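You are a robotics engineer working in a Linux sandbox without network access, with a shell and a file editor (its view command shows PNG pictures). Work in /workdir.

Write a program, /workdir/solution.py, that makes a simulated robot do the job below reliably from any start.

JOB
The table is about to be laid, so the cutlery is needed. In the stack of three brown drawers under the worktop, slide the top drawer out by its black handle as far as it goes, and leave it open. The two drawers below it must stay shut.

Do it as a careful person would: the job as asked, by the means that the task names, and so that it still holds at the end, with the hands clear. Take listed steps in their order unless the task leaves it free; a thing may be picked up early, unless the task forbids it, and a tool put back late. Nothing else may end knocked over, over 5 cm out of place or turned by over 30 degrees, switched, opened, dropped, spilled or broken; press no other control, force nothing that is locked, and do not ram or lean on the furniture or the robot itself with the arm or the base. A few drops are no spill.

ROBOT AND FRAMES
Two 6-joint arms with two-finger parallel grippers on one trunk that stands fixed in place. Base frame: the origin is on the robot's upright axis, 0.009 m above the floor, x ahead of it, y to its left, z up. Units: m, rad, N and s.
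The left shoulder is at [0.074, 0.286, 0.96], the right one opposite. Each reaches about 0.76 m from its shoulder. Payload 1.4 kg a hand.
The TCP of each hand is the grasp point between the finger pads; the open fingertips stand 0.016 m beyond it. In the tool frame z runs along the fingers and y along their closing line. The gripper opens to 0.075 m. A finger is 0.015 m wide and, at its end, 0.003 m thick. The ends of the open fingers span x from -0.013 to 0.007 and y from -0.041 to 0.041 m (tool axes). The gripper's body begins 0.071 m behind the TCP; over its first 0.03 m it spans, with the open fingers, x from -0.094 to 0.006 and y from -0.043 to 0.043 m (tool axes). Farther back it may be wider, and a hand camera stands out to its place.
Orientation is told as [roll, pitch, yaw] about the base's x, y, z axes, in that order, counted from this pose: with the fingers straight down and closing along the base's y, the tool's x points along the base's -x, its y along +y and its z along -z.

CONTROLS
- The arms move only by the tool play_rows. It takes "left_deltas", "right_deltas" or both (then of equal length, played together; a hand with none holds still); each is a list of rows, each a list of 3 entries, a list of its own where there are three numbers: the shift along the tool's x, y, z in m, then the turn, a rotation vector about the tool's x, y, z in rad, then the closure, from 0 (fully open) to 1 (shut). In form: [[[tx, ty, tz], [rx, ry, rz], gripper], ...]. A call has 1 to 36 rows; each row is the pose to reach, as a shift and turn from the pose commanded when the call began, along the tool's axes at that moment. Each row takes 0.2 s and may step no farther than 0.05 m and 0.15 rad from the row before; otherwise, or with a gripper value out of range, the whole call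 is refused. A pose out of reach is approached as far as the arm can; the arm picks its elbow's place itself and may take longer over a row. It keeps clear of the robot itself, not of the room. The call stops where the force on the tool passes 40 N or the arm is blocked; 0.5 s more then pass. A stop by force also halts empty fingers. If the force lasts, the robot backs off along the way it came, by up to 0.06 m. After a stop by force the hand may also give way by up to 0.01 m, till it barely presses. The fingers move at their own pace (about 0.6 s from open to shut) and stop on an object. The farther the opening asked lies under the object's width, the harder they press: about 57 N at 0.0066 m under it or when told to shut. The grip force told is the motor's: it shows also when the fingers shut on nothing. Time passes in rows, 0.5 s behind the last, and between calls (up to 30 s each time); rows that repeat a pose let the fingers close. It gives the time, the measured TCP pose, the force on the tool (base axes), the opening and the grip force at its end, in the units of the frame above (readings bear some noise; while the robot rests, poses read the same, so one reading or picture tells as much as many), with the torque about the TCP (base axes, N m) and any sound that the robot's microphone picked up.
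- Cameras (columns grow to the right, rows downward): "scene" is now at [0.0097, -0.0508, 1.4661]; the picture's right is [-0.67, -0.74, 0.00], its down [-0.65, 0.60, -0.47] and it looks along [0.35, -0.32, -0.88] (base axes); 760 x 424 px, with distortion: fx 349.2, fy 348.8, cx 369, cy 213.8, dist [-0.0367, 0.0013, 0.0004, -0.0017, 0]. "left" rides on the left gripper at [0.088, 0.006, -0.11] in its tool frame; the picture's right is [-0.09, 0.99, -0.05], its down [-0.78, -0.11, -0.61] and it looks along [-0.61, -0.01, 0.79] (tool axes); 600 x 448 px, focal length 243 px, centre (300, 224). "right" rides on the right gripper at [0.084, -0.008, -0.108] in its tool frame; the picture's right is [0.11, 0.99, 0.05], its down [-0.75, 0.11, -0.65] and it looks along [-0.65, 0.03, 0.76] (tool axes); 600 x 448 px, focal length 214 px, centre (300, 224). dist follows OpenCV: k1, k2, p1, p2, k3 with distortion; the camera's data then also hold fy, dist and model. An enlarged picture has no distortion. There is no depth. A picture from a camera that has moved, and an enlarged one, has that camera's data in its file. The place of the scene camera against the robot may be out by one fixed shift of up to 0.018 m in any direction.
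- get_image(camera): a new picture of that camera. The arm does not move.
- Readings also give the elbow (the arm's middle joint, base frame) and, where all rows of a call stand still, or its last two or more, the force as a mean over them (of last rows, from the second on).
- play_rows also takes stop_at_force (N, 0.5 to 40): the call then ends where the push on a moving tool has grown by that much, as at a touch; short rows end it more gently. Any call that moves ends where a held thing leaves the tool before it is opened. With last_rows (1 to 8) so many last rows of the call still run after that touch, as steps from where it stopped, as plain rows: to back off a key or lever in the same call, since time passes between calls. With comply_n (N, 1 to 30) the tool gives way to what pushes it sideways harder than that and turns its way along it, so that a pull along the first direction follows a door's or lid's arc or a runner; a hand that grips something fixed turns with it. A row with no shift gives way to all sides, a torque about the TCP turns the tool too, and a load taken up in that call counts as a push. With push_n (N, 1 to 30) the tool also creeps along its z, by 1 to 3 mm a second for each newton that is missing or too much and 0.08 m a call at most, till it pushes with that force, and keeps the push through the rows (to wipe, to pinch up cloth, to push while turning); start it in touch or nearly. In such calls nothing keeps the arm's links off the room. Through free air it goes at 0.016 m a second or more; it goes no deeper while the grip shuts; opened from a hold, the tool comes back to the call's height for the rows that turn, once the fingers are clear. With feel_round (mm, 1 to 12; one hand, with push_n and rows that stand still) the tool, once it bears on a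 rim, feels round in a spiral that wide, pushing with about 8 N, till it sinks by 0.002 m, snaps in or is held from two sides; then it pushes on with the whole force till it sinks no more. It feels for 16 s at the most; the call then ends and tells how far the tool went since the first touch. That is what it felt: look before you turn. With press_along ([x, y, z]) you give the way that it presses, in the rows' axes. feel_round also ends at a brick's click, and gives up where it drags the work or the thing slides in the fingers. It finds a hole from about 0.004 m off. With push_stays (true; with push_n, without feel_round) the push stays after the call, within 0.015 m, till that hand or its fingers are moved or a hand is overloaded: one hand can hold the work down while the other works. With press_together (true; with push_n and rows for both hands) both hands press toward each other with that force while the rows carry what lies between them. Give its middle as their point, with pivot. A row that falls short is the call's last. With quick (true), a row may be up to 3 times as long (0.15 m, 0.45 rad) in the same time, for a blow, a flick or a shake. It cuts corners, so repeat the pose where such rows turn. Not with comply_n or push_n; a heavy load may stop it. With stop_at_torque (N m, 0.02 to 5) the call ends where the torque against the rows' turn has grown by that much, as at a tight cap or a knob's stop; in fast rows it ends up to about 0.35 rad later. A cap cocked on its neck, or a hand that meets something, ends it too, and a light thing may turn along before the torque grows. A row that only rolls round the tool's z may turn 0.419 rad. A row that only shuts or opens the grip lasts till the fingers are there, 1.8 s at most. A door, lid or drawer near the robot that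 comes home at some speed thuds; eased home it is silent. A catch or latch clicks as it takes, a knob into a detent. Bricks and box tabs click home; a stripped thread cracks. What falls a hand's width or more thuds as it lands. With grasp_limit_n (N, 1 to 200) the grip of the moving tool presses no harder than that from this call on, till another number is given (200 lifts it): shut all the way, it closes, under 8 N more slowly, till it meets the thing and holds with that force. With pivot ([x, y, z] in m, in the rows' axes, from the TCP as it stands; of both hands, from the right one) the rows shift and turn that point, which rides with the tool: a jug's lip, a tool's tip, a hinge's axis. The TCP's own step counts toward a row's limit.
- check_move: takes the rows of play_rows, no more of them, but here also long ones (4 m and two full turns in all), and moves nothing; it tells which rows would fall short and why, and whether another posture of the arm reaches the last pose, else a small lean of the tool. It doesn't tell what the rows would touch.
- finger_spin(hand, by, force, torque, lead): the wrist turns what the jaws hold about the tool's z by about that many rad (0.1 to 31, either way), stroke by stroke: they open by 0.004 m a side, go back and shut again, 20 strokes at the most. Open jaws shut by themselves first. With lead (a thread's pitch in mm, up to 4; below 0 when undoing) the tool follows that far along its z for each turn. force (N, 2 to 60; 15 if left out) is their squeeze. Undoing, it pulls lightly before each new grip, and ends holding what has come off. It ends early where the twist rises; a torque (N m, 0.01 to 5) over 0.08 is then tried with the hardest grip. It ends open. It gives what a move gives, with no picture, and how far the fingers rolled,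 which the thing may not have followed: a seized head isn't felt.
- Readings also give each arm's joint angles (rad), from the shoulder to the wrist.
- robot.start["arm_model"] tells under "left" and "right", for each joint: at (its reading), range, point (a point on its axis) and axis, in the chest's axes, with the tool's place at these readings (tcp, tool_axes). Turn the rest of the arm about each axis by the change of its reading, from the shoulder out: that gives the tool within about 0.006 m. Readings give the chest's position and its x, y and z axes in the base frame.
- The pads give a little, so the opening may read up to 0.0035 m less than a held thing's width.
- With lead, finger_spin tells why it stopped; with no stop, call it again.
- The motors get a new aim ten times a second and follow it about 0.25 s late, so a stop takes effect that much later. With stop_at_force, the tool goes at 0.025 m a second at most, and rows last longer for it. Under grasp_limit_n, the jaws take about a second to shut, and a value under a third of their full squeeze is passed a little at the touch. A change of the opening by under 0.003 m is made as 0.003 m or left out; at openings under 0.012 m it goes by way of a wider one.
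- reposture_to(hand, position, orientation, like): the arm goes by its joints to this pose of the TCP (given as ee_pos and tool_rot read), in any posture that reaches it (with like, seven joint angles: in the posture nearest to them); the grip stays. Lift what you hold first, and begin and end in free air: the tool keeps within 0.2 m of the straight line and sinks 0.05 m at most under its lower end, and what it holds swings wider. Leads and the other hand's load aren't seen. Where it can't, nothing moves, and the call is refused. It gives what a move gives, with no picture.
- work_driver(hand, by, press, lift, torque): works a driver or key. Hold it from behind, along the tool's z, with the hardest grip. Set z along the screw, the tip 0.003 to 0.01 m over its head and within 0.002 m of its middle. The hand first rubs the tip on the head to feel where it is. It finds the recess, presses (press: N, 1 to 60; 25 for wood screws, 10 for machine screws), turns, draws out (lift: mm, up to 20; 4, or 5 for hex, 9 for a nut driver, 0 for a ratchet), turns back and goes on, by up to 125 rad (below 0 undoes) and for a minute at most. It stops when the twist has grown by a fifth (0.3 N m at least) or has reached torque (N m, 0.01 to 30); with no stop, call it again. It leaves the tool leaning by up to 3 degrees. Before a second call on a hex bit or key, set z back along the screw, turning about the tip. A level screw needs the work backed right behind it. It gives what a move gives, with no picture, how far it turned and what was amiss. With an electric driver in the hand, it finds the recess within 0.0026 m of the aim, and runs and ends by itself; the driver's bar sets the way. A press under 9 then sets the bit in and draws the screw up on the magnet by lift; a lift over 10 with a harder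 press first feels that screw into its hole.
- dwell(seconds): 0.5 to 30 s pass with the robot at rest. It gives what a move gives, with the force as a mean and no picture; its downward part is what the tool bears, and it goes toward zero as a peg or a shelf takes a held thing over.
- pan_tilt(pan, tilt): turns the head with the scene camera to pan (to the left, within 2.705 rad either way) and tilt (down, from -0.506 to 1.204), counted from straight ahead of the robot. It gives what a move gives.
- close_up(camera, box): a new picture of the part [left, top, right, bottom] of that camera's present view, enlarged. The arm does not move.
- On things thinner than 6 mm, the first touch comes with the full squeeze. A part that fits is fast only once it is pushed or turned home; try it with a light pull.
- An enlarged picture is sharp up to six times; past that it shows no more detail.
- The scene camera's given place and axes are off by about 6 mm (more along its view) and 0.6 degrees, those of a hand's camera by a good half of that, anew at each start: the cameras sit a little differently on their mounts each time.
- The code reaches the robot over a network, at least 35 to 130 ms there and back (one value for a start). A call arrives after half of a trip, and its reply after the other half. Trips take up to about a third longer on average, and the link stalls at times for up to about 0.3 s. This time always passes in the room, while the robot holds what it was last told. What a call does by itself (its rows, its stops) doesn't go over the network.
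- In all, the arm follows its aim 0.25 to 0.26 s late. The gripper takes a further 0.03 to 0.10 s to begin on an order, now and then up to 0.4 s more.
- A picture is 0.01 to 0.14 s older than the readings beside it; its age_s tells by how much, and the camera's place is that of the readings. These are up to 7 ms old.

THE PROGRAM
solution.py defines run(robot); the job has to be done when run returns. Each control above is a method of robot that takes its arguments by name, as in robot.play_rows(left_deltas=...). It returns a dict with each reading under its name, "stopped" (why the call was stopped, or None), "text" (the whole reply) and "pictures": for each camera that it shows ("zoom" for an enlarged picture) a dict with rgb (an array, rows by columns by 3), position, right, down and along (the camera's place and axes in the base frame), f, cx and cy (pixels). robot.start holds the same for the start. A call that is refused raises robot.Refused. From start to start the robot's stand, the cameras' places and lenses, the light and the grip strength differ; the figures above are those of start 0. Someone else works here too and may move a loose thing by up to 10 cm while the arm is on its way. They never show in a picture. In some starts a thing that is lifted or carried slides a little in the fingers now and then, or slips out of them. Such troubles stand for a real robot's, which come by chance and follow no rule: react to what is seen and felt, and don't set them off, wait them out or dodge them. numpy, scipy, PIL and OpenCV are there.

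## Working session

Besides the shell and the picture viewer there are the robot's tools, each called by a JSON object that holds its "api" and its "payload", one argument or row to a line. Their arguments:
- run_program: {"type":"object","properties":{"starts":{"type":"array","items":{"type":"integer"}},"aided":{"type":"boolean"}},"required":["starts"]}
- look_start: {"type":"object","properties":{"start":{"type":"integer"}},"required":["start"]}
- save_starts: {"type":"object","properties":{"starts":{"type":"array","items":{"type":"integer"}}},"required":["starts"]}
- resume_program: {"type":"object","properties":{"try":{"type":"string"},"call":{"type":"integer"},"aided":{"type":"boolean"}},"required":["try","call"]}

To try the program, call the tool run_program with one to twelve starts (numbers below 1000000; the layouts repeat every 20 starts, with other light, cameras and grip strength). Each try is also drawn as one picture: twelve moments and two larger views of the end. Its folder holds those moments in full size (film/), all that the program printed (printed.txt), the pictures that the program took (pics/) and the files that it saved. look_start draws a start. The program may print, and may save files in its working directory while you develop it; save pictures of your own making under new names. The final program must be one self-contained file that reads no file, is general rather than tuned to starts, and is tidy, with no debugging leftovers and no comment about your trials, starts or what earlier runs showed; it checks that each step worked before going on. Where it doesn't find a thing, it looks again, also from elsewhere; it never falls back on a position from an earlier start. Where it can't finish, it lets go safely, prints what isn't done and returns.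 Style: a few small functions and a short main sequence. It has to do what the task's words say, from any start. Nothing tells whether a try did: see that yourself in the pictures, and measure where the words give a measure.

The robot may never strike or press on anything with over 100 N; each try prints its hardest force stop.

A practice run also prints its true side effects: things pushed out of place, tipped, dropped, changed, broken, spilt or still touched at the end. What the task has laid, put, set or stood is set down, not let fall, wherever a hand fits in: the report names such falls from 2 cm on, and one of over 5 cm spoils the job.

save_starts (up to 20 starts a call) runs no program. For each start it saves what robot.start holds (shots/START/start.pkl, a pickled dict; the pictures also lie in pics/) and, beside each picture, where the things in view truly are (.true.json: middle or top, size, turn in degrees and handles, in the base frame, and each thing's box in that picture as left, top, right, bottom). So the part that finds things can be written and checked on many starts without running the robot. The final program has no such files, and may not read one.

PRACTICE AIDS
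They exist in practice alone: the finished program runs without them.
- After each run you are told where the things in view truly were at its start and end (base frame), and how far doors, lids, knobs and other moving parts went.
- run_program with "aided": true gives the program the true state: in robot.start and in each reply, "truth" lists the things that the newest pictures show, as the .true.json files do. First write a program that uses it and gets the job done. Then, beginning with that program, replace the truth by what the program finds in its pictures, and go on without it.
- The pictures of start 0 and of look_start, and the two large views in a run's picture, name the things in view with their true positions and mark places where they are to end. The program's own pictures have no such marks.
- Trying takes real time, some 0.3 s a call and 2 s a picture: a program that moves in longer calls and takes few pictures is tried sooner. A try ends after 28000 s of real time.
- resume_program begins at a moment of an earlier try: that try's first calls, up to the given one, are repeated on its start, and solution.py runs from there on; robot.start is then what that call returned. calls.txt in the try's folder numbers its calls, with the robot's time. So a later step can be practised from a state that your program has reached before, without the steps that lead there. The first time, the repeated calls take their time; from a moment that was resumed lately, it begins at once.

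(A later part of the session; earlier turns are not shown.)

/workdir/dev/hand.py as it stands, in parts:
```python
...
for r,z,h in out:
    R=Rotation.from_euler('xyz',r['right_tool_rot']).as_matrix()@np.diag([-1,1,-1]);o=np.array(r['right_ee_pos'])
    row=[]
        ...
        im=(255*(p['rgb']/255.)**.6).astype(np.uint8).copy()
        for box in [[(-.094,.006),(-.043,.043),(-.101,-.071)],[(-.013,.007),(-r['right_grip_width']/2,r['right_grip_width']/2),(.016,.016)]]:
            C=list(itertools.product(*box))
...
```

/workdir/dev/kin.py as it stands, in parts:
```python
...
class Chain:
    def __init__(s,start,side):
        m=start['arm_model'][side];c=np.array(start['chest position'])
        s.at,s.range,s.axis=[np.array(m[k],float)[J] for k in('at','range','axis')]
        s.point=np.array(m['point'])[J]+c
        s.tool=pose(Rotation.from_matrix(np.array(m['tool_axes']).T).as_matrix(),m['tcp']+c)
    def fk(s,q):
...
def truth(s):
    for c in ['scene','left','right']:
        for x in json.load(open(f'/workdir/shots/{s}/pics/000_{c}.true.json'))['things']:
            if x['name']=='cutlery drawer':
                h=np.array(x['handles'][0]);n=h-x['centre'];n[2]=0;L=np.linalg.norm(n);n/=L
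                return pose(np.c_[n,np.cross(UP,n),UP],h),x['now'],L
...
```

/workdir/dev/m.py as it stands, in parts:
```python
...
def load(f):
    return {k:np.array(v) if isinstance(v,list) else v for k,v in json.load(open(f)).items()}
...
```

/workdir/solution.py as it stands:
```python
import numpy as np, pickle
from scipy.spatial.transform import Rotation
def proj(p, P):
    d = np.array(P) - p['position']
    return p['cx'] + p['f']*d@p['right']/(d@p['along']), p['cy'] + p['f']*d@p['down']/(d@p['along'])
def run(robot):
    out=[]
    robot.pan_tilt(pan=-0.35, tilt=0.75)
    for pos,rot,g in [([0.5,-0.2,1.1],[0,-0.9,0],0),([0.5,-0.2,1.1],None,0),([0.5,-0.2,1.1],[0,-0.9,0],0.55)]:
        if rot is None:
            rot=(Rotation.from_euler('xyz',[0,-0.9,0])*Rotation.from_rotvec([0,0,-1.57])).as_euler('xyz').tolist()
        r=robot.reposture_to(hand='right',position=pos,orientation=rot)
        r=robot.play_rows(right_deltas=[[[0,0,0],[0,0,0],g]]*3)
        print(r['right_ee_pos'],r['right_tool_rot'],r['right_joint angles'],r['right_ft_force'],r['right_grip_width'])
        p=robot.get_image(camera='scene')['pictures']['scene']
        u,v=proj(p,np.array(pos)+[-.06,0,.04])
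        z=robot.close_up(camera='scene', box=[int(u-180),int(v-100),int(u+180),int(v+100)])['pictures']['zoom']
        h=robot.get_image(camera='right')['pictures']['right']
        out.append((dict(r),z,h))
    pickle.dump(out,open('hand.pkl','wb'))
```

```bash
cd /workdir/dev; cat > see.py <<'EOF'
from kin import *
import cv2
from scipy import ndimage, optimize
def project(p,P):
    d=P-p['position'];z=np.maximum(d@p['along'],.01)
    return np.stack([p['cx']+p['f']*(d@p['right'])/z,p['cy']+p.get('fy',p['f'])*(d@p['down'])/z],-1)
def shade(p):
    g=p['rgb'].astype(np.float32)@np.float32([.7,.3,0])
    if 'dist' in p:
        K=np.array([[p['f'],0,p['cx']],[0,p.get('fy',p['f']),p['cy']],[0,0,1]])
        g=cv2.undistort(g,K,np.array(p['dist'],float))
    return np.log(cv2.GaussianBlur(g,(0,0),.7)+8)
def sample(im,uv):
    return ndimage.map_coordinates(im,[uv[...,1],uv[...,0]],order=1,mode='nearest')
def outline(L=.069,b=.015,D=.03):
    a=np.linspace(0,np.pi/2,4)
    half=np.vstack([np.c_[np.zeros(6),np.linspace(.004,L-b-.008,6)],np.c_[b*np.cos(a)-b,L-b+b*np.sin(a)],np.c_[np.linspace(-b-.005,-D,3),np.full(3,L)]])
    c=np.vstack([half[::-1]*[1,-1],half]);return np.c_[c,np.zeros(len(c))]
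def tube(p,im,C,r=.0055):
    tan=np.gradient(C,axis=-2);s=np.cross(tan,C-p['position']);s*=r/np.linalg.norm(s,axis=-1,keepdims=True)
    a,b,c,d=[sample(im,project(p,C+k*s)) for k in(-1.4,-.6,.6,1.4)]
    return (np.tanh((a-b)/.3)+np.tanh((d-c)/.3))/2
if __name__=='__main__':
  res=[]
  for s in range(40):
    st=pickle.load(open(f'/workdir/shots/{s}/start.pkl','rb'));H,now,L=truth(s);p=st['pictures']['scene'];im=shade(p)
    C=outline()
    def best(offs):
        sc=tube(p,im,(C+offs[:,None])@H[:3,:3].T+H[:3,3]).mean(1);return offs[sc.argmax()],sc.max()
    g=np.arange(-.04,.04,.001)
    o,sc=best(np.array([[a,b,0] for a in g for b in g]))
    if sc<.5:continue
    out=[]
    for z in(-.175,-.42):
        o2,s2=best(np.array([[o[0]-now,o[1]+b/10,z+a] for a in g for b in g]));out+=[o2[2],s2]
    print(s,round(np.degrees(np.arctan2(-H[1,0],-H[0,0]))),o.round(3),(H[:3,:3]@o).round(3),round(sc,2),np.round(out,3));res.append([*o,*out])
  res=np.array(res);print(res.mean(0),res.std(0))
  for i in(3,5):print(np.median(res[res[:,i+1]>.4,i]))
EOF
time python3 see.py; cat > m2.py <<'EOF'
from see import *
from PIL import Image
from m import load
for run,s in[('002_start1',1),('002_start6',6)]:
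    p=load(f'runs/{run}/pics/003_zoom.json');p['rgb']=np.array(Image.open(f'runs/{run}/pics/003_zoom.png'))[...,:3];im=cv2.GaussianBlur(shade(p),(0,0),1.5)
    H,now,L=truth(s)
    def f(x):
        C=outline(x[3],x[4],.028)@Rotation.from_rotvec([0,0,x[2]]).as_matrix().T+[x[0],x[1],0]
        C=C@H[:3,:3].T+H[:3,3]
        tan=np.gradient(C,axis=-2);sd=np.cross(tan,C-p['position']);sd/=np.linalg.norm(sd,axis=-1,keepdims=True)
        a,b,c,d=[sample(im,project(p,C+k*sd)) for k in(-x[5]-.001,-x[5]+.001,x[5]-.001,x[5]+.001)]
        return -(a-b+d-c).mean()
    r=optimize.differential_evolution(f,[(-.03,.03),(-.04,.04),(-.06,.06),(.06,.08),(.005,.022),(.004,.008)],seed=1,popsize=30,tol=1e-4)
    print(r.x.round(4),r.fun)
EOF
cd ..; PYTHONPATH=dev python3 dev/m2.py | tail -2
```

```text
0 -39 [-0.028  0.003  0.   ] [ 0.02 -0.02  0.  ] 0.51 [-0.195  0.206 -0.441  0.714]
1 -39 [ 0.016 -0.003  0.   ] [-0.011  0.012  0.   ] 0.65 [-0.18   0.657 -0.436  0.573]
2 -48 [0.004 0.012 0.   ] [-0.012 -0.005  0.   ] 0.55 [-0.18   0.615 -0.434  0.609]
3 -52 [ 0.011 -0.016  0.   ] [0.006 0.019 0.   ] 0.56 [-0.184  0.461 -0.44   0.567]
4 52 [-0.003  0.005  0.   ] [ 0.006 -0.001  0.   ] 0.53 [-0.136  0.226 -0.43   0.839]
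5 -44 [-0.01  -0.007  0.   ] [ 0.012 -0.002  0.   ] 0.65 [-0.155  0.199 -0.429  0.684]
6 90 [-0.011  0.028  0.   ] [0.028 0.011 0.   ] 0.81 [-0.178  0.794 -0.435  0.749]
9 92 [-0.008 -0.01   0.   ] [-0.01   0.008  0.   ] 0.73 [-0.136  0.18  -0.448  0.733]
10 -89 [-0.003  0.     0.   ] [ 0.    -0.003  0.   ] 0.72 [-0.18   0.763 -0.436  0.726]
11 -42 [-0.005  0.004  0.   ] [ 0.001 -0.006  0.   ] 0.54 [-0.183  0.577 -0.44   0.565]
13 94 [-0.007  0.016  0.   ] [0.016 0.008 0.   ] 0.72 [-0.168  0.226 -0.423  0.6  ]
16 85 [-0.019  0.017  0.   ] [0.019 0.017 0.   ] 0.73 [-0.168  0.26  -0.438  0.839]
17 90 [0.001 0.011 0.   ] [ 0.011 -0.001  0.   ] 0.81 [-0.214  0.244 -0.446  0.619]
18 84 [0.008 0.009 0.   ] [ 0.008 -0.009  0.   ] 0.73 [-0.164  0.321 -0.442  0.631]
19 90 [-0.009  0.004  0.   ] [0.004 0.009 0.   ] 0.84 [-0.182  0.465 -0.445  0.773]
20 -39 [-0.005  0.     0.   ] [ 0.004 -0.003  0.   ] 0.57 [-0.155  0.219 -0.435  0.713]
22 -48 [-0.015 -0.016  0.   ] [ 0.022 -0.001  0.   ] 0.58 [-0.184  0.667 -0.443  0.69 ]
23 -52 [-0.011 -0.003  0.   ] [ 0.009 -0.007  0.   ] 0.62 [-0.185  0.545 -0.444  0.601]
25 -44 [-0.02   0.003  0.   ] [ 0.012 -0.016  0.   ] 0.69 [-0.161  0.221 -0.44   0.753]
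26 90 [-0.01  -0.001  0.   ] [-0.001  0.01   0.   ] 0.84 [-0.177  0.801 -0.431  0.408]
27 -48 [-0.027 -0.004  0.   ] [ 0.021 -0.018  0.   ] 0.6 [-0.183  0.637 -0.44   0.704]
28 51 [0.002 0.007 0.   ] [ 0.004 -0.006  0.   ] 0.62 [-0.151  0.236 -0.443  0.776]
29 92 [ 0.005 -0.013  0.   ] [-0.013 -0.005  0.   ] 0.82 [-0.142  0.292 -0.438  0.778]
30 -89 [-0.018  0.015  0.   ] [-0.015 -0.018  0.   ] 0.7 [-0.183  0.701 -0.443  0.668]
32 91 [ 0.014 -0.005  0.   ] [-0.005 -0.014  0.   ] 0.84 [-0.177  0.878 -0.428  0.877]
33 94 [-0.004 -0.002  0.   ] [-0.002  0.004  0.   ] 0.75 [-0.189  0.233 -0.446  0.602]
34 -50 [ 0.006 -0.003  0.   ] [-0.002  0.007  0.   ] 0.56 [-0.18   0.607 -0.436  0.59 ]
36 85 [-0.006  0.019  0.   ] [0.019 0.004 0.   ] 0.78 [-0.167  0.332 -0.427  0.907]
37 90 [-0.005 -0.008  0.   ] [-0.008  0.005  0.   ] 0.78 [-0.191  0.215 -0.427  0.772]
38 84 [-0.015  0.009  0.   ] [0.011 0.014 0.   ] 0.77 [-0.16   0.381 -0.446  0.851]
39 90 [-0.002  0.018  0.   ] [0.018 0.002 0.   ] 0.84 [-0.166  0.562 -0.434  0.668]
[-0.0056129   0.00287097  0.         -0.17270968  0.44266118 -0.43754839
  0.69617646] [0.01073937 0.01062785 0.         0.01715432 0.21907088 0.00649982
 0.10855607]
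-0.17999999999999997
-0.43799999999999994
real	0m7.017s
user	0m5.304s
sys	0m1.826s
Traceback (most recent call last):
  File "/workdir/dev/m2.py", line 1, in <module>
    from see import *
  File "/workdir/dev/see.py", line 2, in <module>
    import cv2
ModuleNotFoundError: No module named 'cv2'
```

```bash
cd /workdir; python3 dev/m2.py | tail -2; cat > dev/m3.py <<'EOF'
from see import *
def ray(p,u,v): return p['along']+p['right']*(u-p['cx'])/p['f']+p['down']*(v-p['cy'])/p['f']
def hit(p,u,v,z):
    r=ray(p,u,v); return p['position']+r*(z-p['position'][2])/r[2]
p=pickle.load(open('shots/17/start.pkl','rb'))['pictures']['scene']
k=2280/2221
for u,v in[(870,1230),(1345,1232),(1310,1128),(1060,1115)]:
    print([hit(p,u*k-760,v*k-848,z).round(3) for z in(.89,.88)])
EOF
python3 dev/m3.py
```

```text
[ 0.0174 -0.0017  0.0079  0.0694  0.0122  0.0047] -1.1869134
[-0.0099  0.0262  0.0022  0.0723  0.0132  0.0049] -1.7318243
[array([-0.058,  0.407,  0.89 ]), array([-0.059,  0.414,  0.88 ])]
[array([ 0.012, -0.417,  0.89 ]), array([ 0.012, -0.425,  0.88 ])]
[array([ 0.188, -0.406,  0.89 ]), array([ 0.19 , -0.413,  0.88 ])]
[array([0.169, 0.11 , 0.89 ]), array([0.171, 0.111, 0.88 ])]
```

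```bash
cd /workdir; cat > dev/core.py <<'EOF'
"""Pull the top drawer of the stack out to its stop by its handle."""
import itertools
from collections import namedtuple

import cv2
import numpy as np
from scipy import ndimage
from scipy.spatial.transform import Rotation

# The furniture, in the handle's frame: origin in the middle of the top handle's
# bar, x the way the drawer opens, y along the bar, z up.
BAR_HALF, BAR_BEND, BAR_RADIUS, POST_LENGTH = 0.07, 0.012, 0.005, 0.028
LOWER_HANDLES = (-0.18, -0.438)
TRAVEL = 0.39
DRAWER_BOX = ((-1, -0.31, -0.12), (-0.031, 0.31, 0.045))
CABINET_BOXES = (((-1, -0.33, -1), (-0.031, 2, 0.045)),     # carcass
                 ((-1, -0.35, 0.045), (-0.015, 2, 0.08)),   # worktop
                 ((-1, -0.35, 0), (-0.04, 2, 0.12)),        # plates
                 ((-1, -0.15, 0), (-0.04, 0.3, 0.16)),      # bowls
                 ((-1, -0.35, 0), (-0.3, 2, 0.34)))         # glasses and jugs

# The robot.
SHOULDER_PLATE = ((-0.2, -0.42, 0), (0.18, 0.42, 0.895))
JOINTS = [0, 1, 3, 4, 5, 6]
JOINT_MARGIN = np.array([[0.1, 0.1, 0.3, 0.1, 0.1, 0.1], [0.1] * 6]).T
FULL_WIDTH, READY_WIDTH = 0.075, 0.04
UP = np.array([0.0, 0.0, 1.0])

Plan = namedtuple('Plan', 'arm grasp stroke posture score')


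class Failure(Exception):
    """A step did not work."""


# ---------------------------------------------------------------- geometry

def frame(shift=(0, 0, 0), turn=(0, 0, 0)):
    """4x4 poses from shifts and rotation vectors, one or many."""
    shift, turn = np.broadcast_arrays(np.asarray(shift, float), np.asarray(turn, float))
    pose = np.tile(np.eye(4), shift.shape[:-1] + (1, 1))
    turned = Rotation.from_rotvec(turn.reshape(-1, 3).copy()).as_matrix()
    pose[..., :3, :3] = turned.reshape(turn.shape + (3,))
    pose[..., :3, 3] = shift
    return pose


def place(pose, points):
    return points @ np.swapaxes(pose[..., :3, :3], -1, -2) + pose[..., None, :3, 3]


def turn_of(pose):
    return Rotation.from_matrix(pose[..., :3, :3]).as_rotvec()


def slid(handle, distance):
    """The handle's frame after the drawer has come out by that much more."""
    return handle @ frame(np.multiply.outer(distance, [1, 0, 0]))


def between(start, goal, step=0.03, turn_step=0.1):
    """Evenly spaced poses from just after start to goal."""
    delta = np.linalg.inv(start) @ goal
    shift, turn = delta[:3, 3], turn_of(delta)
    count = 1 + int(max(np.linalg.norm(shift) / step, np.linalg.norm(turn) / turn_step))
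    part = np.arange(1, count + 1)[:, None] / count
    return list(start @ frame(part * shift, part * turn))


def box_distance(points, box):
    outside = np.maximum(box[0] - points, points - box[1])
    return np.linalg.norm(np.maximum(outside, 0), axis=-1) + np.minimum(outside.max(-1), 0)


def hand_spheres():
    """Rows of x, y, z and radius that outline the hand, in the tool frame."""
    tip, root = READY_WIDTH / 2 + 0.003, READY_WIDTH / 2 + 0.02
    half = np.vstack([np.linspace([0.005, tip, 0.016, 0], [0.005, root, -0.065, 0], 6),
                      np.linspace([-0.011, tip, 0.016, 0], [-0.085, root, -0.065, 0], 6),
                      np.linspace([0.006, 0.045, -0.071, 0], [-0.094, 0.045, -0.071, 0], 4),
                      np.linspace([0.006, 0.045, -0.101, 0], [-0.094, 0.045, -0.101, 0], 4)])
    camera, motor = [0.087, 0, -0.111, 0.022], [-0.044, 0, -0.13, 0.035]
    return np.vstack([half, half * [1, -1, 1, 1], camera, motor])


def furniture_gap(centres, radii, shut, opening):
    """Least distance of each set of spheres from the cabinet, its load and the drawer."""
    local = place(np.linalg.inv(shut), centres)
    on_drawer = local - np.multiply.outer(opening, [[1, 0, 0]])
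    gaps = [box_distance(local, box) for box in CABINET_BOXES]
    gaps.append(box_distance(on_drawer, DRAWER_BOX))
    return (np.min(gaps, axis=0) - radii).min(-1)


# ---------------------------------------------------------------- the arms

class Arm:
    """One arm: its kinematics, its latest readings and its moves."""

    def __init__(self, robot, side):
        self.robot, self.side, self.reading = robot, side, robot.start
        model, chest = robot.start['arm_model'][side], np.array(robot.start['chest position'])
        self.zero, limits, self.axes, points = (
            np.array(model[key], float)[JOINTS] for key in ('at', 'range', 'axis', 'point'))
        self.low, self.high = (limits + JOINT_MARGIN * [1, -1]).T
        self.points = points + chest
        self.tool = frame(model['tcp'] + chest, turn_of(np.array(model['tool_axes']).T))
        outward = np.sign(self.points[0, 1] * self.axes[0, 2])
        self.parked = np.array([0.8 * outward, -0.05, 1.5, 1.42, 1.57, 0.0])
        self.width = FULL_WIDTH

    def read(self, name):
        return np.array(self.reading[f'{self.side}_{name}'])

    @property
    def joints(self):
        return self.read('joint angles')[JOINTS]

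    @property
    def pose(self):
        turn = Rotation.from_euler('xyz', self.read('tool_rot')).as_rotvec()
        return frame(self.read('ee_pos'), turn) @ np.diag([-1, 1, -1, 1])

    def forward(self, postures):
        """Tool poses, joint places and joint axes for rows of joint angles."""
        pose, points, axes = np.tile(np.eye(4), (len(postures), 1, 1)), [], []
        for point, axis, angles in zip(self.points, self.axes, (postures - self.zero).T):
            pose = pose @ frame(point, np.outer(angles, axis)) @ frame(-point)
            points.append(pose[:, :3, :3] @ point + pose[:, :3, 3])
            axes.append(pose[:, :3, :3] @ axis)
        return pose @ self.tool, np.stack(points, 1), np.stack(axes, 1)

    def inverse(self, goals):
        """Elbow-up joint angles for the goals, and which goals they reach."""
        postures = np.tile([0, 0.6, 1.4, 0.3, 1.57, 0], (len(goals), 1))
        for _ in range(30):
            pose, points, axes = self.forward(postures)
            error = np.c_[goals[:, :3, 3] - pose[:, :3, 3], 0.2 * turn_of(goals @ np.linalg.inv(pose))]
            rates = np.concatenate([np.cross(axes, pose[:, None, :3, 3] - points), 0.2 * axes], 2)
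            step = np.linalg.solve(rates @ rates.transpose(0, 2, 1) + 1e-4 * np.eye(6),
                                   rates @ error[..., None])[..., 0]
            step /= np.maximum(1, np.abs(step).max(1, keepdims=True) / 0.3)
            postures = np.clip(postures + step, self.low, self.high)
        return postures, np.linalg.norm(error, axis=1) < 1e-3

    def gaps(self, postures, shut, opening):
        """Room that the hand, and the links behind it, have in each posture."""
        pose, points, axes = self.forward(postures)
        shoulder, elbow, wrist, swivel = points[:, 1], points[:, 2], points[:, 3], points[:, 4]
        centre = place(pose, np.array([[-0.044, 0, -0.167]]))[:, 0]
        links = np.concatenate([np.linspace(shoulder, elbow, 6)[2:], np.linspace(elbow, wrist, 7),
                                np.linspace(centre, 2 * swivel - centre, 3)]).swapaxes(0, 1)
        spheres = hand_spheres()
        hand = place(pose, spheres[:, :3])
        own = np.minimum(box_distance(links, SHOULDER_PLATE).min(-1) - 0.04,
                         (box_distance(hand, SHOULDER_PLATE) - spheres[:, 3]).min(-1))
        return (furniture_gap(hand, spheres[:, 3], shut, opening),
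                np.minimum(furniture_gap(links, 0.04, shut, opening), own))

    def play(self, poses, **options):
        """Run through the poses; give the reason if the robot stopped on the way."""
        for first in range(0, len(poses), 36):
            deltas = np.linalg.inv(poses[first - 1] if first else self.pose) @ poses[first:first + 36]
            rows = [[delta[:3, 3].tolist(), turn_of(delta).tolist(), 1 - self.width / FULL_WIDTH]
                    for delta in deltas]
            self.reading = self.robot.play_rows(**{f'{self.side}_deltas': rows}, **options)
            if self.reading['stopped']:
                return self.reading['stopped']
        return None

    def move(self, *goals, step=0.03):
        """Go straight from goal to goal through free air."""
        legs = zip((self.pose,) + goals, goals)
        stopped = self.play([pose for start, goal in legs for pose in between(start, goal, step)])
        if stopped:
            raise Failure(f'the {self.side} arm was stopped: {stopped}')

    def swing(self, *postures):
        """Go by the joints from posture to posture."""
        path = []
        for start, goal in zip((self.joints,) + postures, postures):
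            path.extend(np.linspace(start, goal, 2 + int(np.abs(goal - start).max() / 0.1))[1:])
        self.move(*self.forward(np.array(path))[0], step=0.04)

    def grip(self, width):
        self.width = width
        self.play([self.pose] * 4)
        return float(self.read('grip_width'))


# ---------------------------------------------------------------- planning

def grasp_choices():
    """Tool poses on the handle, in its frame, each with a cost for being awkward."""
    corner = BAR_BEND * (1 - np.sqrt(0.5))
    spots = [(0, y, 0) for y in (-0.035, 0, 0.035)]
    spots += [(-corner, end * (BAR_HALF - corner), end * 45) for end in (-1, 1)]
    facing = frame(turn=turn_of(np.array([[0, 0, -1], [1, 0, 0], [0, -1, 0]])))
    for (x, y, bend), dip, skew, roll in itertools.product(
            spots, (0, 15, 30, 45), range(-40, 41, 10), (0, 180)):
        if bend and (dip > 30 or abs(skew) > 20):
            continue
        turn = Rotation.from_euler('ZYZX', [bend, -dip, skew, roll], degrees=True).as_rotvec()
        cost = ((bend + skew) / 45) ** 2 + ((dip - 20) / 45) ** 2 + 8 * abs(y)
        yield frame([x, y, 0], turn) @ facing, cost


def approach(grasp):
    """Poses on the way in: one that looks down on the handle, one just short of it."""
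    return frame(0.05 * UP) @ grasp @ frame([0, 0, -0.08]), grasp @ frame([0, 0, -0.04])


def best_plan(arm, shut, opening):
    """The grasp with which this arm pulls farthest and most at ease, or None."""
    grasps, costs = map(np.array, zip(*grasp_choices()))
    openings = np.linspace(opening, max(TRAVEL, opening) + 0.015, 12)
    held = slid(shut, openings) @ grasps[:, None]
    deeper = held[:, :1] @ frame([0, 0, 0.008])
    stations = np.concatenate([*approach(held[:, :1]), deeper, held, approach(held)[1]], 1)
    postures, reached = arm.inverse(stations.reshape(-1, 4, 4))
    at = np.tile(np.r_[[opening] * 3, openings, openings], len(grasps))
    hand_gap, link_gap = (gap.reshape(len(grasps), -1) for gap in arm.gaps(postures, shut, at))
    hand_gap[:, 2] = hand_gap[:, 3]
    fine = reached.reshape(len(grasps), -1) & (hand_gap > 0.003) & (link_gap > 0.015)
    count = np.cumprod(fine[:, 3:15] & fine[:, 15:], 1).sum(1) * fine[:, :3].all(1)
    postures = postures.reshape(len(grasps), -1, 6)
    slack = np.minimum(postures - arm.low, arm.high - postures).min(-1)
    plans = []
    for i in np.flatnonzero(count > 1):
        used = slice(0, 3 + count[i])
        score = (count[i] + 3 * (count[i] == 12) - costs[i] + 5 * min(slack[i, used].min(), 0.3)
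                 + 150 * min(hand_gap[i, used].min(), 0.012) + 40 * min(link_gap[i, used].min(), 0.05))
        plans.append(Plan(arm, grasps[i], openings[count[i] - 1] - opening, postures[i, 0], score))
    return max(plans, key=lambda plan: plan.score, default=None)


def route(arm, goal, shut, opening):
    """A posture by way of which the arm swings to the goal clear of the furniture."""
    start = arm.joints
    spread = np.random.default_rng(0).normal(size=(300, 6)) * np.linspace(0, 0.7, 300)[:, None]
    vias = np.clip((start + goal) / 2 + spread, arm.low, arm.high)
    paths = np.concatenate([np.linspace(start, vias, 12), np.linspace(vias, goal, 12)])
    gap = np.minimum(*arm.gaps(paths.reshape(-1, 6), shut, opening)).reshape(24, -1)
    length = np.linalg.norm(vias - start, axis=1) + np.linalg.norm(vias - goal, axis=1)
    best = np.argmin(length + 3000 * (np.maximum(0.06 - gap, 0) ** 2).sum(0))
    if gap[:, best].min() < min(0.01, gap[0, best] - 0.003):
        raise Failure(f'no clear way for the {arm.side} arm')
    return vias[best], goal
EOF
cat > dev/tplan.py <<'EOF'
from core import *
from kin import truth
import pickle,time,sys
class R: pass
def desc(g):
    facing = np.array([[0, 0, -1], [1, 0, 0], [0, -1, 0]])
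    z=g[:3,2]
    return 'y%.3f yaw%4d dip%3d camside%2d'%(g[1,3],np.degrees(np.arctan2(-z[1],-z[0])),np.degrees(np.arccos(min(1,abs(g[2,1])))),np.sign(g[1,0]))
if __name__=='__main__':
  for s in range(20):
    r=R();r.start=pickle.load(open(f'/workdir/shots/{s}/start.pkl','rb'));H,now,L=truth(s)
    shut=slid(H,-now)
    if len(sys.argv)>1: now=0
    arms=[Arm(r,'left'),Arm(r,'right')]
    for a in arms: a.reading=dict(a.reading);a.reading[a.side+'_joint angles']=np.insert(a.parked,2,0)
    for k in range(3):
        t=time.time();P=[p for p in (best_plan(a,shut,now) for a in arms) if p]
        if not P: print(s,'NONE');break
        p=max(P,key=lambda p:p.score);a=p.arm
        via,goal=route(a,p.posture,shut,now)
        path=np.vstack([np.linspace(a.parked,via,20),np.linspace(via,goal,20)])
        q,_=a.inverse(slid(shut,np.array([now,now+p.stroke]))@p.grasp)
        print(s,round(np.degrees(np.arctan2(-H[1,0],-H[0,0]))),a.side,desc(p.grasp),'%.2f-%.2f sc%.1f'%(now,now+p.stroke,p.score),q[0].round(1),'gap',np.array(a.gaps(q,shut,np.array([now,now+p.stroke]))).min(1).round(3),'route',np.min(a.gaps(path,shut,now)).round(3),'%.1fs'%(time.time()-t))
        now+=p.stroke
        if now>.4:break
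EOF
cd dev; python3 tplan.py
```

```text
Traceback (most recent call last):
  File "/workdir/dev/tplan.py", line 17, in <module>
    t=time.time();P=[p for p in (best_plan(a,shut,now) for a in arms) if p]
                                ^^^^^^^^^^^^^^^^^^^^^^^^^^^^^^^^^^^^^
  File "/workdir/dev/tplan.py", line 17, in <genexpr>
    t=time.time();P=[p for p in (best_plan(a,shut,now) for a in arms) if p]
                                 ~~~~~~~~~^^^^^^^^^^^^
  File "/workdir/dev/core.py", line 215, in best_plan
    grasps, costs = map(np.array, zip(*grasp_choices()))
                                  ~~~^^^^^^^^^^^^^^^^^^
  File "/workdir/dev/core.py", line 203, in grasp_choices
    turn = Rotation.from_euler('ZYZX', [bend, -dip, skew, roll], degrees=True).as_rotvec()
           ~~~~~~~~~~~~~~~~~~~^^^^^^^^^^^^^^^^^^^^^^^^^^^^^^^^^^^^^^^^^^^^^^^^
  File "scipy/spatial/transform/_rotation.pyx", line 1413, in scipy.spatial.transform._rotation.Rotation.from_euler
ValueError: Expected axis specification to be a non-empty string of upto 3 characters, got ZYZX
```

```bash
cd /workdir/dev; python3 - <<'EOF'
s=open('core.py').read()
s=s.replace("Rotation.from_euler('ZYZX', [bend, -dip, skew, roll], degrees=True)","Rotation.from_euler('ZYZ', [bend, -dip, skew], degrees=True)").replace("(0, 180)):","(0, np.pi)):").replace("turn) @ facing, cost","turn) @ facing @ frame(turn=[0, 0, roll]), cost")
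open('core.py','w').write(s)
EOF
python3 tplan.py
```

```text
0 -39 right y-0.035 yaw  22 dip 29 camside 1 0.06-0.41 sc18.7 [ 0.5  1.2  1.1 -0.1  2.2 -0.9] gap [0.005 0.055] route 0.06 2.3s
1 -39 right y-0.035 yaw  49 dip 44 camside 1 0.00-0.41 sc16.4 [ 0.5  1.1  1.1 -0.1  1.8 -0.8] gap [0.004 0.017] route 0.036 2.2s
2 -48 right y0.035 yaw  40 dip 14 camside 1 0.04-0.41 sc18.6 [ 0.4  1.4  1.  -0.5  2.1 -1.3] gap [0.01  0.047] route 0.055 2.2s
3 -52 left y0.000 yaw  11 dip 29 camside 1 0.05-0.41 sc19.1 [ 0.5  1.3  0.9 -0.1  1.4  1.4] gap [0.005 0.054] route 0.092 2.2s
4 52 left y0.000 yaw -44 dip 30 camside-1 0.07-0.41 sc18.6 [ 0.5  1.   1.6 -0.5  2.1 -1. ] gap [0.006 0.068] route 0.055 2.1s
5 -44 left y-0.035 yaw -10 dip 15 camside 1 0.06-0.41 sc19.2 [ 0.3  1.3  1.1 -0.5  1.   1.4] gap [0.008 0.052] route 0.091 2.1s
6 90 right y-0.066 yaw -45 dip 14 camside-1 0.00-0.41 sc17.5 [ 0.7  1.5  0.8 -0.4  1.5  1.5] gap [0.008 0.038] route 0.048 2.2s
7 -48 left y0.000 yaw   0 dip 29 camside 1 0.04-0.41 sc19.3 [ 0.5  1.3  0.9 -0.   1.2  1.4] gap [0.006 0.055] route 0.094 2.2s
8 51 right y0.035 yaw   0 dip 15 camside-1 0.07-0.41 sc19.6 [ 0.3  1.3  1.2 -0.6  1.   1.4] gap [0.01  0.056] route 0.092 2.1s
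9 92 left y-0.066 yaw -45 dip 14 camside-1 0.06-0.12 sc5.6 [ 0.4  1.2  1.2 -0.1  2.7 -0.9] gap [0.009 0.049] route 0.053 2.1s
9 92 right y-0.066 yaw -45 dip 14 camside-1 0.12-0.41 sc17.7 [ 0.6  1.4  0.8 -0.4  1.3  1.5] gap [0.009 0.042] route 0.072 2.1s
10 -89 right y0.035 yaw  49 dip 44 camside 1 0.00-0.41 sc17.7 [-0.1  0.5  2.3 -0.5  2.1 -0.6] gap [0.004 0.068] route 0.036 2.2s
11 -42 left y-0.035 yaw   0 dip 29 camside 1 0.05-0.41 sc19.0 [ 0.4  1.2  0.9 -0.1  1.3  1.4] gap [0.006 0.059] route 0.094 2.2s
12 91 left y-0.066 yaw -45 dip 14 camside-1 0.00-0.04 sc3.9 [ 0.5  1.3  0.9  0.1  2.8 -0.9] gap [0.008 0.034] route 0.018 2.3s
12 91 right y-0.066 yaw -45 dip 14 camside-1 0.04-0.41 sc17.4 [ 0.6  1.5  0.8 -0.4  1.3  1.5] gap [0.009 0.038] route 0.072 2.3s
13 94 left y-0.066 yaw -45 dip 14 camside-1 0.07-0.10 sc4.6 [ 0.4  1.3  1.  -0.   2.7 -0.9] gap [0.009 0.046] route 0.06 2.2s
13 94 left y-0.066 yaw -45 dip 14 camside-1 0.10-0.13 sc3.6 [ 0.4  1.4  0.8  0.2  2.8 -0.8] gap [0.009 0.03 ] route 0.061 2.2s
13 94 right y-0.066 yaw -34 dip 15 camside 1 0.13-0.41 sc16.2 [ 0.7  1.5  0.7 -0.3  1.2 -1.6] gap [0.004 0.033] route 0.076 2.4s
14 -50 left y0.000 yaw   0 dip 15 camside 1 0.00-0.41 sc18.3 [ 0.5  1.5  0.7 -0.3  1.2  1.5] gap [0.01  0.035] route 0.071 2.4s
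15 -44 left y-0.035 yaw -11 dip 29 camside 1 0.00-0.41 sc18.3 [0.3 1.3 0.8 0.1 1.  1.3] gap [0.004 0.038] route 0.06 2.2s
16 85 right y-0.066 yaw -45 dip 14 camside-1 0.07-0.41 sc17.6 [ 0.6  1.4  0.8 -0.4  1.5  1.6] gap [0.009 0.038] route 0.072 2.3s
17 90 right y-0.035 yaw -40 dip 14 camside-1 0.07-0.41 sc18.4 [ 0.5  1.4  0.9 -0.5  1.2  1.3] gap [0.01  0.042] route 0.08 2.3s
18 84 right y-0.066 yaw -45 dip 14 camside-1 0.07-0.41 sc17.8 [ 0.6  1.4  0.9 -0.5  1.5  1.6] gap [0.009 0.043] route 0.072 2.3s
19 90 right y-0.066 yaw -45 dip 14 camside-1 0.03-0.41 sc18.3 [ 0.6  1.3  1.1 -0.6  1.4  1.5] gap [0.009 0.054] route 0.072 2.3s
```

```bash
cd /workdir/dev; cat > t2.py <<'EOF'
from tplan import *
facing = frame(turn=turn_of(np.array([[0, 0, -1], [1, 0, 0], [0, -1, 0]])))
np.set_printoptions(linewidth=200,suppress=True)
for s in (12,13):
    r=R();r.start=pickle.load(open(f'/workdir/shots/{s}/start.pkl','rb'));H,now,L=truth(s);shut=slid(H,-now)
    a=Arm(r,'left')
    for dip,skew,roll in[(0,0,0),(5,0,0),(10,0,0),(0,-5,0),(15,0,np.pi),(15,-7,np.pi)]:
        g=frame([-.0035,-.0665,0],Rotation.from_euler('ZYZ',[-45,-dip,skew],degrees=True).as_rotvec())@facing@frame(turn=[0,0,roll])
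        d=np.arange(0,.25,.04)
        q,ok=a.inverse(slid(shut,d)@g)
        print(s,dip,skew,roll,desc(g),ok*1,[a.inverse(x)[1]*1 for x in approach(slid(shut,d)@g)],q[0].round(1),(np.array(a.gaps(q,shut,d))*1000).astype(int).ravel())
EOF
python3 t2.py
```

```text
12 0 0 0 y-0.067 yaw -45 dip  0 camside 1 [1 1 1 0 0 0 0] [array([1, 0, 0, 0, 0, 0, 0]), array([1, 1, 0, 0, 0, 0, 0])] [ 0.4  1.2  1.6 -1.3  2.8  1.6] [  0   8   8   9  13  15 -12   6  18   7  -3 -14 -21 -29]
12 5 0 0 y-0.067 yaw -45 dip  4 camside 1 [1 1 0 0 0 0 0] [array([0, 0, 0, 0, 0, 0, 0]), array([1, 0, 0, 0, 0, 0, 0])] [ 0.4  1.1  1.6 -0.9  2.8  1.8] [ -6   7   7   6   0 -13 -54  10  29  26  24  23  -6 -28]
12 10 0 0 y-0.067 yaw -45 dip  9 camside 1 [0 0 0 0 0 0 0] [array([0, 0, 0, 0, 0, 0, 0]), array([0, 0, 0, 0, 0, 0, 0])] [ 0.4  1.1  1.6 -0.6  2.8  2. ] [ -9   8   3  -2 -10 -42 -69  18  44  45  46  45  -1 -29]
12 0 -5 0 y-0.067 yaw -50 dip  0 camside 1 [1 1 1 1 1 0 0] [array([1, 1, 1, 0, 0, 0, 0]), array([1, 1, 1, 1, 0, 0, 0])] [ 0.4  1.2  1.7 -1.3  2.7  1.6] [  0   1   1   1   1   1  -3  -3  12   2  -7 -16 -20 -27]
12 15 0 3.141592653589793 y-0.067 yaw -45 dip 14 camside-1 [1 1 0 0 0 0 0] [array([1, 0, 0, 0, 0, 0, 0]), array([1, 1, 0, 0, 0, 0, 0])] [ 0.5  1.3  0.9  0.1  2.8 -0.9] [  8   8 -27 -49 -29 -22 -15  48  31   6 -12 -29 -33 -34]
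12 15 -7 3.141592653589793 y-0.067 yaw -52 dip 14 camside-1 [1 1 1 0 0 0 0] [array([1, 1, 1, 0, 0, 0, 0]), array([1, 1, 1, 0, 0, 0, 0])] [ 0.5  1.2  1.2 -0.2  2.7 -1. ] [  0   2   2 -26 -58 -32 -29  53  53  37   0 -13 -28 -34]
13 0 0 0 y-0.067 yaw -45 dip  0 camside 1 [1 1 1 1 1 1 0] [array([1, 1, 1, 0, 0, 0, 0]), array([0, 1, 1, 1, 0, 0, 0])] [ 0.2  1.2  1.8 -1.4  2.6  1.6] [  0   8   8   8   8   8  12  28  41  31  21  10  -1 -12]
13 5 0 0 y-0.067 yaw -45 dip  4 camside 1 [1 1 1 1 1 0 0] [array([1, 1, 0, 0, 0, 0, 0]), array([1, 1, 1, 0, 0, 0, 0])] [ 0.2  1.1  1.8 -1.2  2.6  1.7] [-6  7  7  7  7  7  2 31 43 37 31 26 24 24]
13 10 0 0 y-0.067 yaw -45 dip  9 camside 1 [1 1 0 0 0 0 0] [array([0, 0, 0, 0, 0, 0, 0]), array([1, 0, 0, 0, 0, 0, 0])] [ 0.2  1.   1.8 -0.9  2.6  1.9] [-11   5   6   8   5  -1  -8  32  49  46  44  45  45  46]
13 0 -5 0 y-0.067 yaw -50 dip  0 camside 1 [1 1 1 1 1 1 1] [array([0, 1, 1, 1, 1, 0, 0]), array([0, 0, 1, 1, 1, 1, 0])] [ 0.2  1.2  1.8 -1.4  2.5  1.6] [  0   1   1   1   1   1   1  18  30  22  14   4  -5 -14]
13 15 0 3.141592653589793 y-0.067 yaw -45 dip 14 camside-1 [1 1 1 1 0 0 0] [array([1, 1, 1, 0, 0, 0, 0]), array([1, 1, 1, 1, 0, 0, 0])] [ 0.3  1.2  1.3 -0.3  2.6 -1.1] [  8   8   8   8 -20 -43 -30  66  61  52  36   8  -7 -23]
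13 15 -7 3.141592653589793 y-0.067 yaw -52 dip 14 camside-1 [1 1 1 1 1 0 0] [array([1, 1, 1, 1, 1, 0, 0]), array([1, 1, 1, 1, 1, 0, 0])] [ 0.3  1.1  1.5 -0.6  2.5 -1.2] [  0   2   2   2   2 -19 -58  72  68  62  54  40   7  -8]
```

```bash
cd /workdir; cat > dev/main_aided.py <<'EOF'

import pickle
def run(robot):
    log=[]
    def save(tag,cam):
        r=robot.get_image(camera=cam);log.append((tag,arm.side,dict(r)));pickle.dump(log,open('log.pkl','wb'))
        return [x['now'] for x in r['truth'] if x['name']=='cutlery drawer']
    def show(tag,goal=None):
        t=[x['now'] for x in arm.reading.get('truth',[]) if x['name']=='cutlery drawer']
        e=''
        if goal is not None: e=(((arm.pose-goal)[:3,3]@H[:3,:3]*1000).round(0),np.degrees(turn_of(np.linalg.inv(goal)@arm.pose)).round(1))
        print(tag,arm.reading['time'],*e,(arm.read('ft_force')@H[:3,:3]).round(0),arm.read('grip_width'),arm.read('finger_force'),t,arm.reading['stopped'] or '',[v for k,v in arm.reading.items() if 'reach' in k or 'sound' in k])
    x=[x for x in robot.start['truth'] if x['name']=='cutlery drawer'][0]
    h=np.array(x['handles'][0]);n=h-x['centre'];H=frame(h,[0,0,np.arctan2(n[1],n[0])]);now=x['now'];shut=slid(H,-now)
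    arms=[Arm(robot,'left'),Arm(robot,'right')]
    for arm in arms: arm.swing(arm.parked)
    robot.pan_tilt(pan=0,tilt=.85);save('scene','scene')
    plan=max(filter(None,(best_plan(a,shut,now) for a in arms)),key=lambda p:p.score);arm=plan.arm
    arm.width=READY_WIDTH
    arm.swing(*route(arm,plan.posture,shut,now))
    G=H@plan.grasp;look,pre=approach(G)
    show('look',look);save('look',arm.side)
    arm.move(pre);show('pre',pre);arm.move(pre);show('pre',pre);save('pre',arm.side)
    arm.move(G,step=.01);show('at',G);save('at',arm.side)
    arm.grip(0);show('shut',G);save('shut',arm.side);save('shut','scene')
    C=arm.pose
    for k in range(9):
        stop=arm.play(between(arm.pose,frame(.045*H[:3,0])@arm.pose,.012))
        show('pull',frame(.045*(k+1)*H[:3,0])@C)
        if stop:break
    save('end',arm.side);save('end','scene')
    arm.grip(READY_WIDTH);show('open')
    arm.move(*approach(arm.pose)[::-1]);show('back')
EOF
cat dev/core.py dev/main_aided.py > solution.py
```

```text
(no output)
```

{"api": "run_program", "payload": {
  "starts": [16,8,4],
  "aided": true
}}

```text
start 16: the program ran to its end; ended at 42 s after 28 calls; force stops 1, the hardest at 42 N; side effects: none; picture: runs/005_start16/film.png
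truly, at the start (base frame, m): cutlery drawer middle [0.708, 0.404, 0.732], slid to 0.0736 (shut 0.0, open 0.39); slice of bread middle [0.41, 0.508, 0.919]; dinner plate middle [0.464, 0.487, 0.913], turned -112.0 degrees; slice of bread middle [0.516, 0.466, 0.919]; carafe middle [0.469, 0.714, 1.026], turned -92.0 degrees; fork middle [0.496, 0.407, 0.719], turned 84.0 degrees; fork middle [0.53, 0.398, 0.719], turned 84.0 degrees; wine glass middle [0.64, 0.657, 1.011], turned -56.0 degrees; spoon middle [0.592, 0.404, 0.717], turned 84.0 degrees
truly, at the end (base frame, m): cutlery drawer middle [0.677, 0.089, 0.732], slid to 0.39 (shut 0.0, open 0.39); slice of bread middle [0.41, 0.508, 0.919]; dinner plate middle [0.464, 0.487, 0.913], turned -112.0 degrees; slice of bread middle [0.516, 0.466, 0.919]; carafe middle [0.469, 0.714, 1.026], turned -92.0 degrees; cutlery tray middle [0.587, 0.086, 0.723], turned -96.0 degrees; fork middle [0.499, 0.082, 0.719], turned 84.0 degrees; spoon middle [0.611, 0.077, 0.717], turned 84.0 degrees; spoon middle [0.562, 0.088, 0.717], turned 84.0 degrees; fork middle [0.466, 0.091, 0.719], turned 84.0 degrees; teaspoon middle [0.673, 0.077, 0.715], turned 84.0 degrees; teaspoon middle [0.706, 0.068, 0.715], turned 84.0 degrees; teaspoon middle [0.74, 0.059, 0.715], turned 84.0 degrees; tongs middle [0.814, 0.1, 0.718], turned 84.0 degrees; wine glass middle [0.64, 0.657, 1.011], turned -56.0 degrees
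truly, parts that move: cutlery drawer slides from 0 (shut) to 390 (open) mm: 73.6 at the start, 73.1 to 390 on the way, 390 at the end
look 19.7 [2. 2. 9.] [-0.4 -0.3 -0.6] [ 1. -1.  4.] 0.0399 0.1 [0.0736]  []
pre 21.1 [-0. -2.  2.] [-0.7  0.1  0.1] [ 8. -8.  5.] 0.0399 0.1 [0.0736]  []
pre 21.9 [-1. -1. -2.] [-0.   0.1  0.2] [ 5. -5.  1.] 0.0399 0.0 [0.0736]  []
at 23.5 [-0.  1.  1.] [-0.1  0.1  0.2] [ 7. -6.  2.] 0.0399 0.1 [0.0736]  []
shut 25.2 [-2.  3.  7.] [-1.8 -0.  -3.3] [ 8. -9.  3.] 0.0125 55.7 [0.0731]  []
pull 26.9 [-3.  2.  0.] [-1.7 -1.  -1.3] [-12.  13.  -1.] 0.0122 56.0 [0.1124]  []
pull 28.3 [-4.  2. -1.] [-1.5 -1.2 -1.5] [-8.  9. -0.] 0.0118 56.0 [0.1557]  []
pull 29.7 [-6.  2. -2.] [-1.5 -1.2 -1.7] [-6.  7.  1.] 0.0118 56.1 [0.198]  []
pull 31.2 [-8.  2. -3.] [-1.7 -1.2 -1.8] [-7.  7. -0.] 0.0118 56.0 [0.2408]  []
pull 32.6 [-8.  1. -3.] [-1.5 -1.2 -2. ] [-5.  5.  0.] 0.0118 55.8 [0.2854]  []
pull 34.0 [-10.   1.  -4.] [-1.7 -0.9 -2.2] [-6.  7. -2.] 0.0118 56.0 [0.3278]  []
pull 35.4 [-9.  1. -5.] [-1.5 -0.6 -2.7] [-5.  5.  0.] 0.0118 56.6 [0.3725]  []
pull 36.9 [-34.   1.  -5.] [-1.5 -0.3 -3.9] [-17.  12.  -2.] 0.0114 55.8 [0.39]  []
pull 38.4 [-80.   1.  -6.] [-2.   1.6 -9.3] [-2. -0. -0.] 0.0106 55.9 [0.39] stopped in row 4 (right hand): the force on the tool passed its limit at 42 N (the readings are from after the stop); the commanded pose is now the measured one []
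open 40.1 [ 0. -3.  2.] 0.0403 0.1 [0.39]  ["row 1 (row 1: the arm can't take that pose from this posture; short by 0.0 m and 0.07 rad)"]
back 41.7 [-1.  5. -4.] 0.0403 0.1 [0.39]  []

start 8: the program ran to its end; ended at 36 s after 27 calls; force stops 1, the hardest at 50 N; side effects: none; picture: runs/005_start8/film.png
truly, at the start (base frame, m): cutlery drawer middle [0.768, 0.219, 0.734], slid to 0.0729 (shut 0.0, open 0.39); slice of bread middle [0.581, 0.303, 0.921]; dinner plate middle [0.574, 0.359, 0.915], turned -172.0 degrees
truly, at the end (base frame, m): cutlery drawer middle [0.567, -0.026, 0.734], slid to 0.3897 (shut 0.0, open 0.39); teaspoon middle [0.602, -0.086, 0.716], turned 51.0 degrees; slice of bread middle [0.565, 0.417, 0.921]; teaspoon middle [0.58, -0.06, 0.716], turned 51.0 degrees; teaspoon middle [0.557, -0.034, 0.716], turned 51.0 degrees; cutlery tray middle [0.49, 0.022, 0.724], turned -129.0 degrees; tongs middle [0.687, -0.093, 0.719], turned 51.0 degrees; spoon middle [0.505, 0.001, 0.718], turned 51.0 degrees; dinner plate middle [0.574, 0.359, 0.915], turned -172.0 degrees; whisk middle [0.764, -0.165, 0.731], turned 51.0 degrees; spoon middle [0.471, 0.038, 0.718], turned 51.0 degrees; slice of bread middle [0.581, 0.303, 0.921]; fork middle [0.415, 0.067, 0.72], turned 51.0 degrees; fork middle [0.392, 0.094, 0.72], turned 51.0 degrees
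truly, parts that move: cutlery drawer slides from 0 (shut) to 390 (open) mm: 72.9 at the start, 70.2 to 390 on the way, 389.7 at the end
look 15.6 [ 0.  7. 11.] [-0.4 -1.2 -0.9] [-2.  2.  1.] 0.04 0.0 [0.0729]  []
pre 16.8 [ 2. -7. -4.] [0.1 0.9 0. ] [ 8. -5.  5.] 0.04 0.0 [0.0729]  []
pre 17.6 [-2. -1.  1.] [-0.5  0.3 -0.4] [ 3. -2.  1.] 0.04 0.1 [0.0729]  []
at 19.0 [0. 4. 4.] [-1.  -0.1 -0.1] [ 8. -5.  4.] 0.04 0.1 [0.0703]  []
shut 20.8 [-3.  5. 16.] [-3.  -0.3 -2.8] [ 6. -3.  4.] 0.0109 60.5 [0.0702]  []
pull 22.2 [-9.  3.  0.] [-0.9 -2.1 -1.2] [-9.  4. -4.] 0.0107 60.5 [0.1042]  []
pull 23.6 [-10.   4.  -1.] [-0.3 -2.1 -1.4] [-8.  3. -4.] 0.0107 59.8 [0.148]  []
pull 25.0 [-9.  4. -2.] [ 0.3 -2.1 -1.4] [-9.  4. -5.] 0.0107 60.2 [0.1931]  []
pull 26.3 [-7.  5. -4.] [ 1.2 -1.9 -1.5] [-7.  1. -3.] 0.0107 59.6 [0.2395]  []
pull 27.7 [-7.  5. -5.] [ 1.8 -1.8 -1.5] [-7.  2. -3.] 0.0109 60.3 [0.2839]  []
pull 29.2 [-5.  6. -7.] [ 2.5 -1.5 -1.5] [-5.  3. -5.] 0.0109 59.7 [0.3297]  []
pull 30.5 [-4.  7. -9.] [ 3.  -1.3 -1.7] [-5.  2. -6.] 0.0109 60.5 [0.3753]  []
pull 31.9 [-28.   8. -12.] [ 4.6 -0.9 -4.1] [-31.   6. -13.] 0.0107 59.6 [0.39]  []
pull 32.8 [-78.   7. -12.] [ 5.  -0.8 -4.1] [-4. -3.  0.] 0.0107 59.4 [0.3897] stopped in row 2 (right hand): the force on the tool passed its limit at 50 N (the readings are from after the stop); the commanded pose is now the measured one []
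open 34.5 [-2.  0. -1.] 0.0395 0.1 [0.3897]  []
back 36.1 [-1.  2. -5.] 0.0395 0.1 [0.3897]  []

start 4: the program ran to its end; ended at 40 s after 27 calls; force stops 0; side effects: none; picture: runs/005_start4/film.png
truly, at the start (base frame, m): cutlery drawer middle [0.787, 0.328, 0.733], slid to 0.0683 (shut 0.0, open 0.39); slice of bread middle [0.565, 0.465, 0.92]; dinner plate middle [0.623, 0.462, 0.914], turned -94.0 degrees; slice of bread middle [0.679, 0.458, 0.92]; fork middle [0.587, 0.47, 0.719], turned 52.0 degrees
truly, at the end (base frame, m): cutlery drawer middle [0.589, 0.075, 0.733], slid to 0.39 (shut 0.0, open 0.39); cutlery tray middle [0.51, 0.121, 0.723], turned -128.0 degrees; spoon middle [0.526, 0.101, 0.717], turned 52.0 degrees; teaspoon middle [0.579, 0.067, 0.715], turned 52.0 degrees; teaspoon middle [0.602, 0.042, 0.715], turned 52.0 degrees; teaspoon middle [0.625, 0.016, 0.715], turned 52.0 degrees; fork middle [0.434, 0.165, 0.719], turned 52.0 degrees; spoon middle [0.491, 0.136, 0.717], turned 52.0 degrees; fork middle [0.411, 0.191, 0.719], turned 52.0 degrees; tongs middle [0.71, 0.01, 0.718], turned 52.0 degrees; fork middle [0.388, 0.217, 0.719], turned 52.0 degrees
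truly, parts that move: cutlery drawer slides from 0 (shut) to 390 (open) mm: 68.3 at the start, 68.3 to 390 on the way, 390 at the end; middle drawer slides from 0 (shut) to 390 (open) mm: 0 at the start, 0 to 0 on the way, 0 at the end
look 17.7 [-5.  1. 12.] [-1.   0.  -0.8] [-0. -0.  3.] 0.0399 0.1 [0.0683]  []
pre 18.9 [-1. -5. -4.] [0.2 0.4 0.8] [ 1. -7.  3.] 0.0399 0.0 [0.0683]  []
pre 19.7 [-0.  2.  3.] [-0.5 -0.2  0.1] [ 1. -5.  3.] 0.0399 0.1 [0.0683]  []
at 21.2 [ 2.  2. -1.] [-0.  -0.3 -0.6] [ 3. -8.  2.] 0.0399 0.1 [0.0683]  []
shut 22.9 [-3.  3.  8.] [-1.8  0.1 -1.3] [ 2. -4.  2.] 0.0092 49.5 [0.0683]  []
pull 24.5 [-15.   1.   0.] [-0.6  0.2  0.2] [-6.  7.  0.] 0.0092 50.1 [0.0936]  []
pull 26.0 [-15.   1.   0.] [-0.5 -0.  -0.1] [-7. 13. -2.] 0.0092 50.3 [0.138]  []
pull 27.4 [-16.   1.  -0.] [-0.1  0.  -0.2] [-6. 10. -0.] 0.0092 49.8 [0.1817]  []
pull 28.8 [-13.   0.  -1.] [ 0.8 -0.1 -0.6] [-6.  6.  0.] 0.0092 50.2 [0.228]  []
pull 30.3 [-12.  -0.  -2.] [ 1.5 -0.  -0.9] [-6.  0.  3.] 0.0092 50.1 [0.2734]  []
pull 31.7 [-13.  -0.  -3.] [ 1.5  0.1 -1. ] [-8. -2.  1.] 0.0092 50.2 [0.3163]  []
pull 33.1 [-12.  -1.  -4.] [ 1.6  0.4 -1. ] [-9. -1.  2.] 0.0092 50.1 [0.3609]  []
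pull 34.5 [-26.  -1.  -3.] [ 0.8  1.9 -0.4] [-13.  -5.   0.] 0.0092 50.1 [0.39]  []
pull 35.9 [-66.  -1.  -4.] [-2.6  6.5  1.8] [-22.  -7.   3.] 0.0094 50.1 [0.39]  []
open 37.7 [-2. -4.  1.] 0.0403 0.1 [0.39]  []
back 39.5 [-3. -4.  1.] 0.0403 0.0 [0.39]  ["row 5 (row 5: the arm can't take that pose from this posture; short by 0.026 m and 0.0 rad)"]
```

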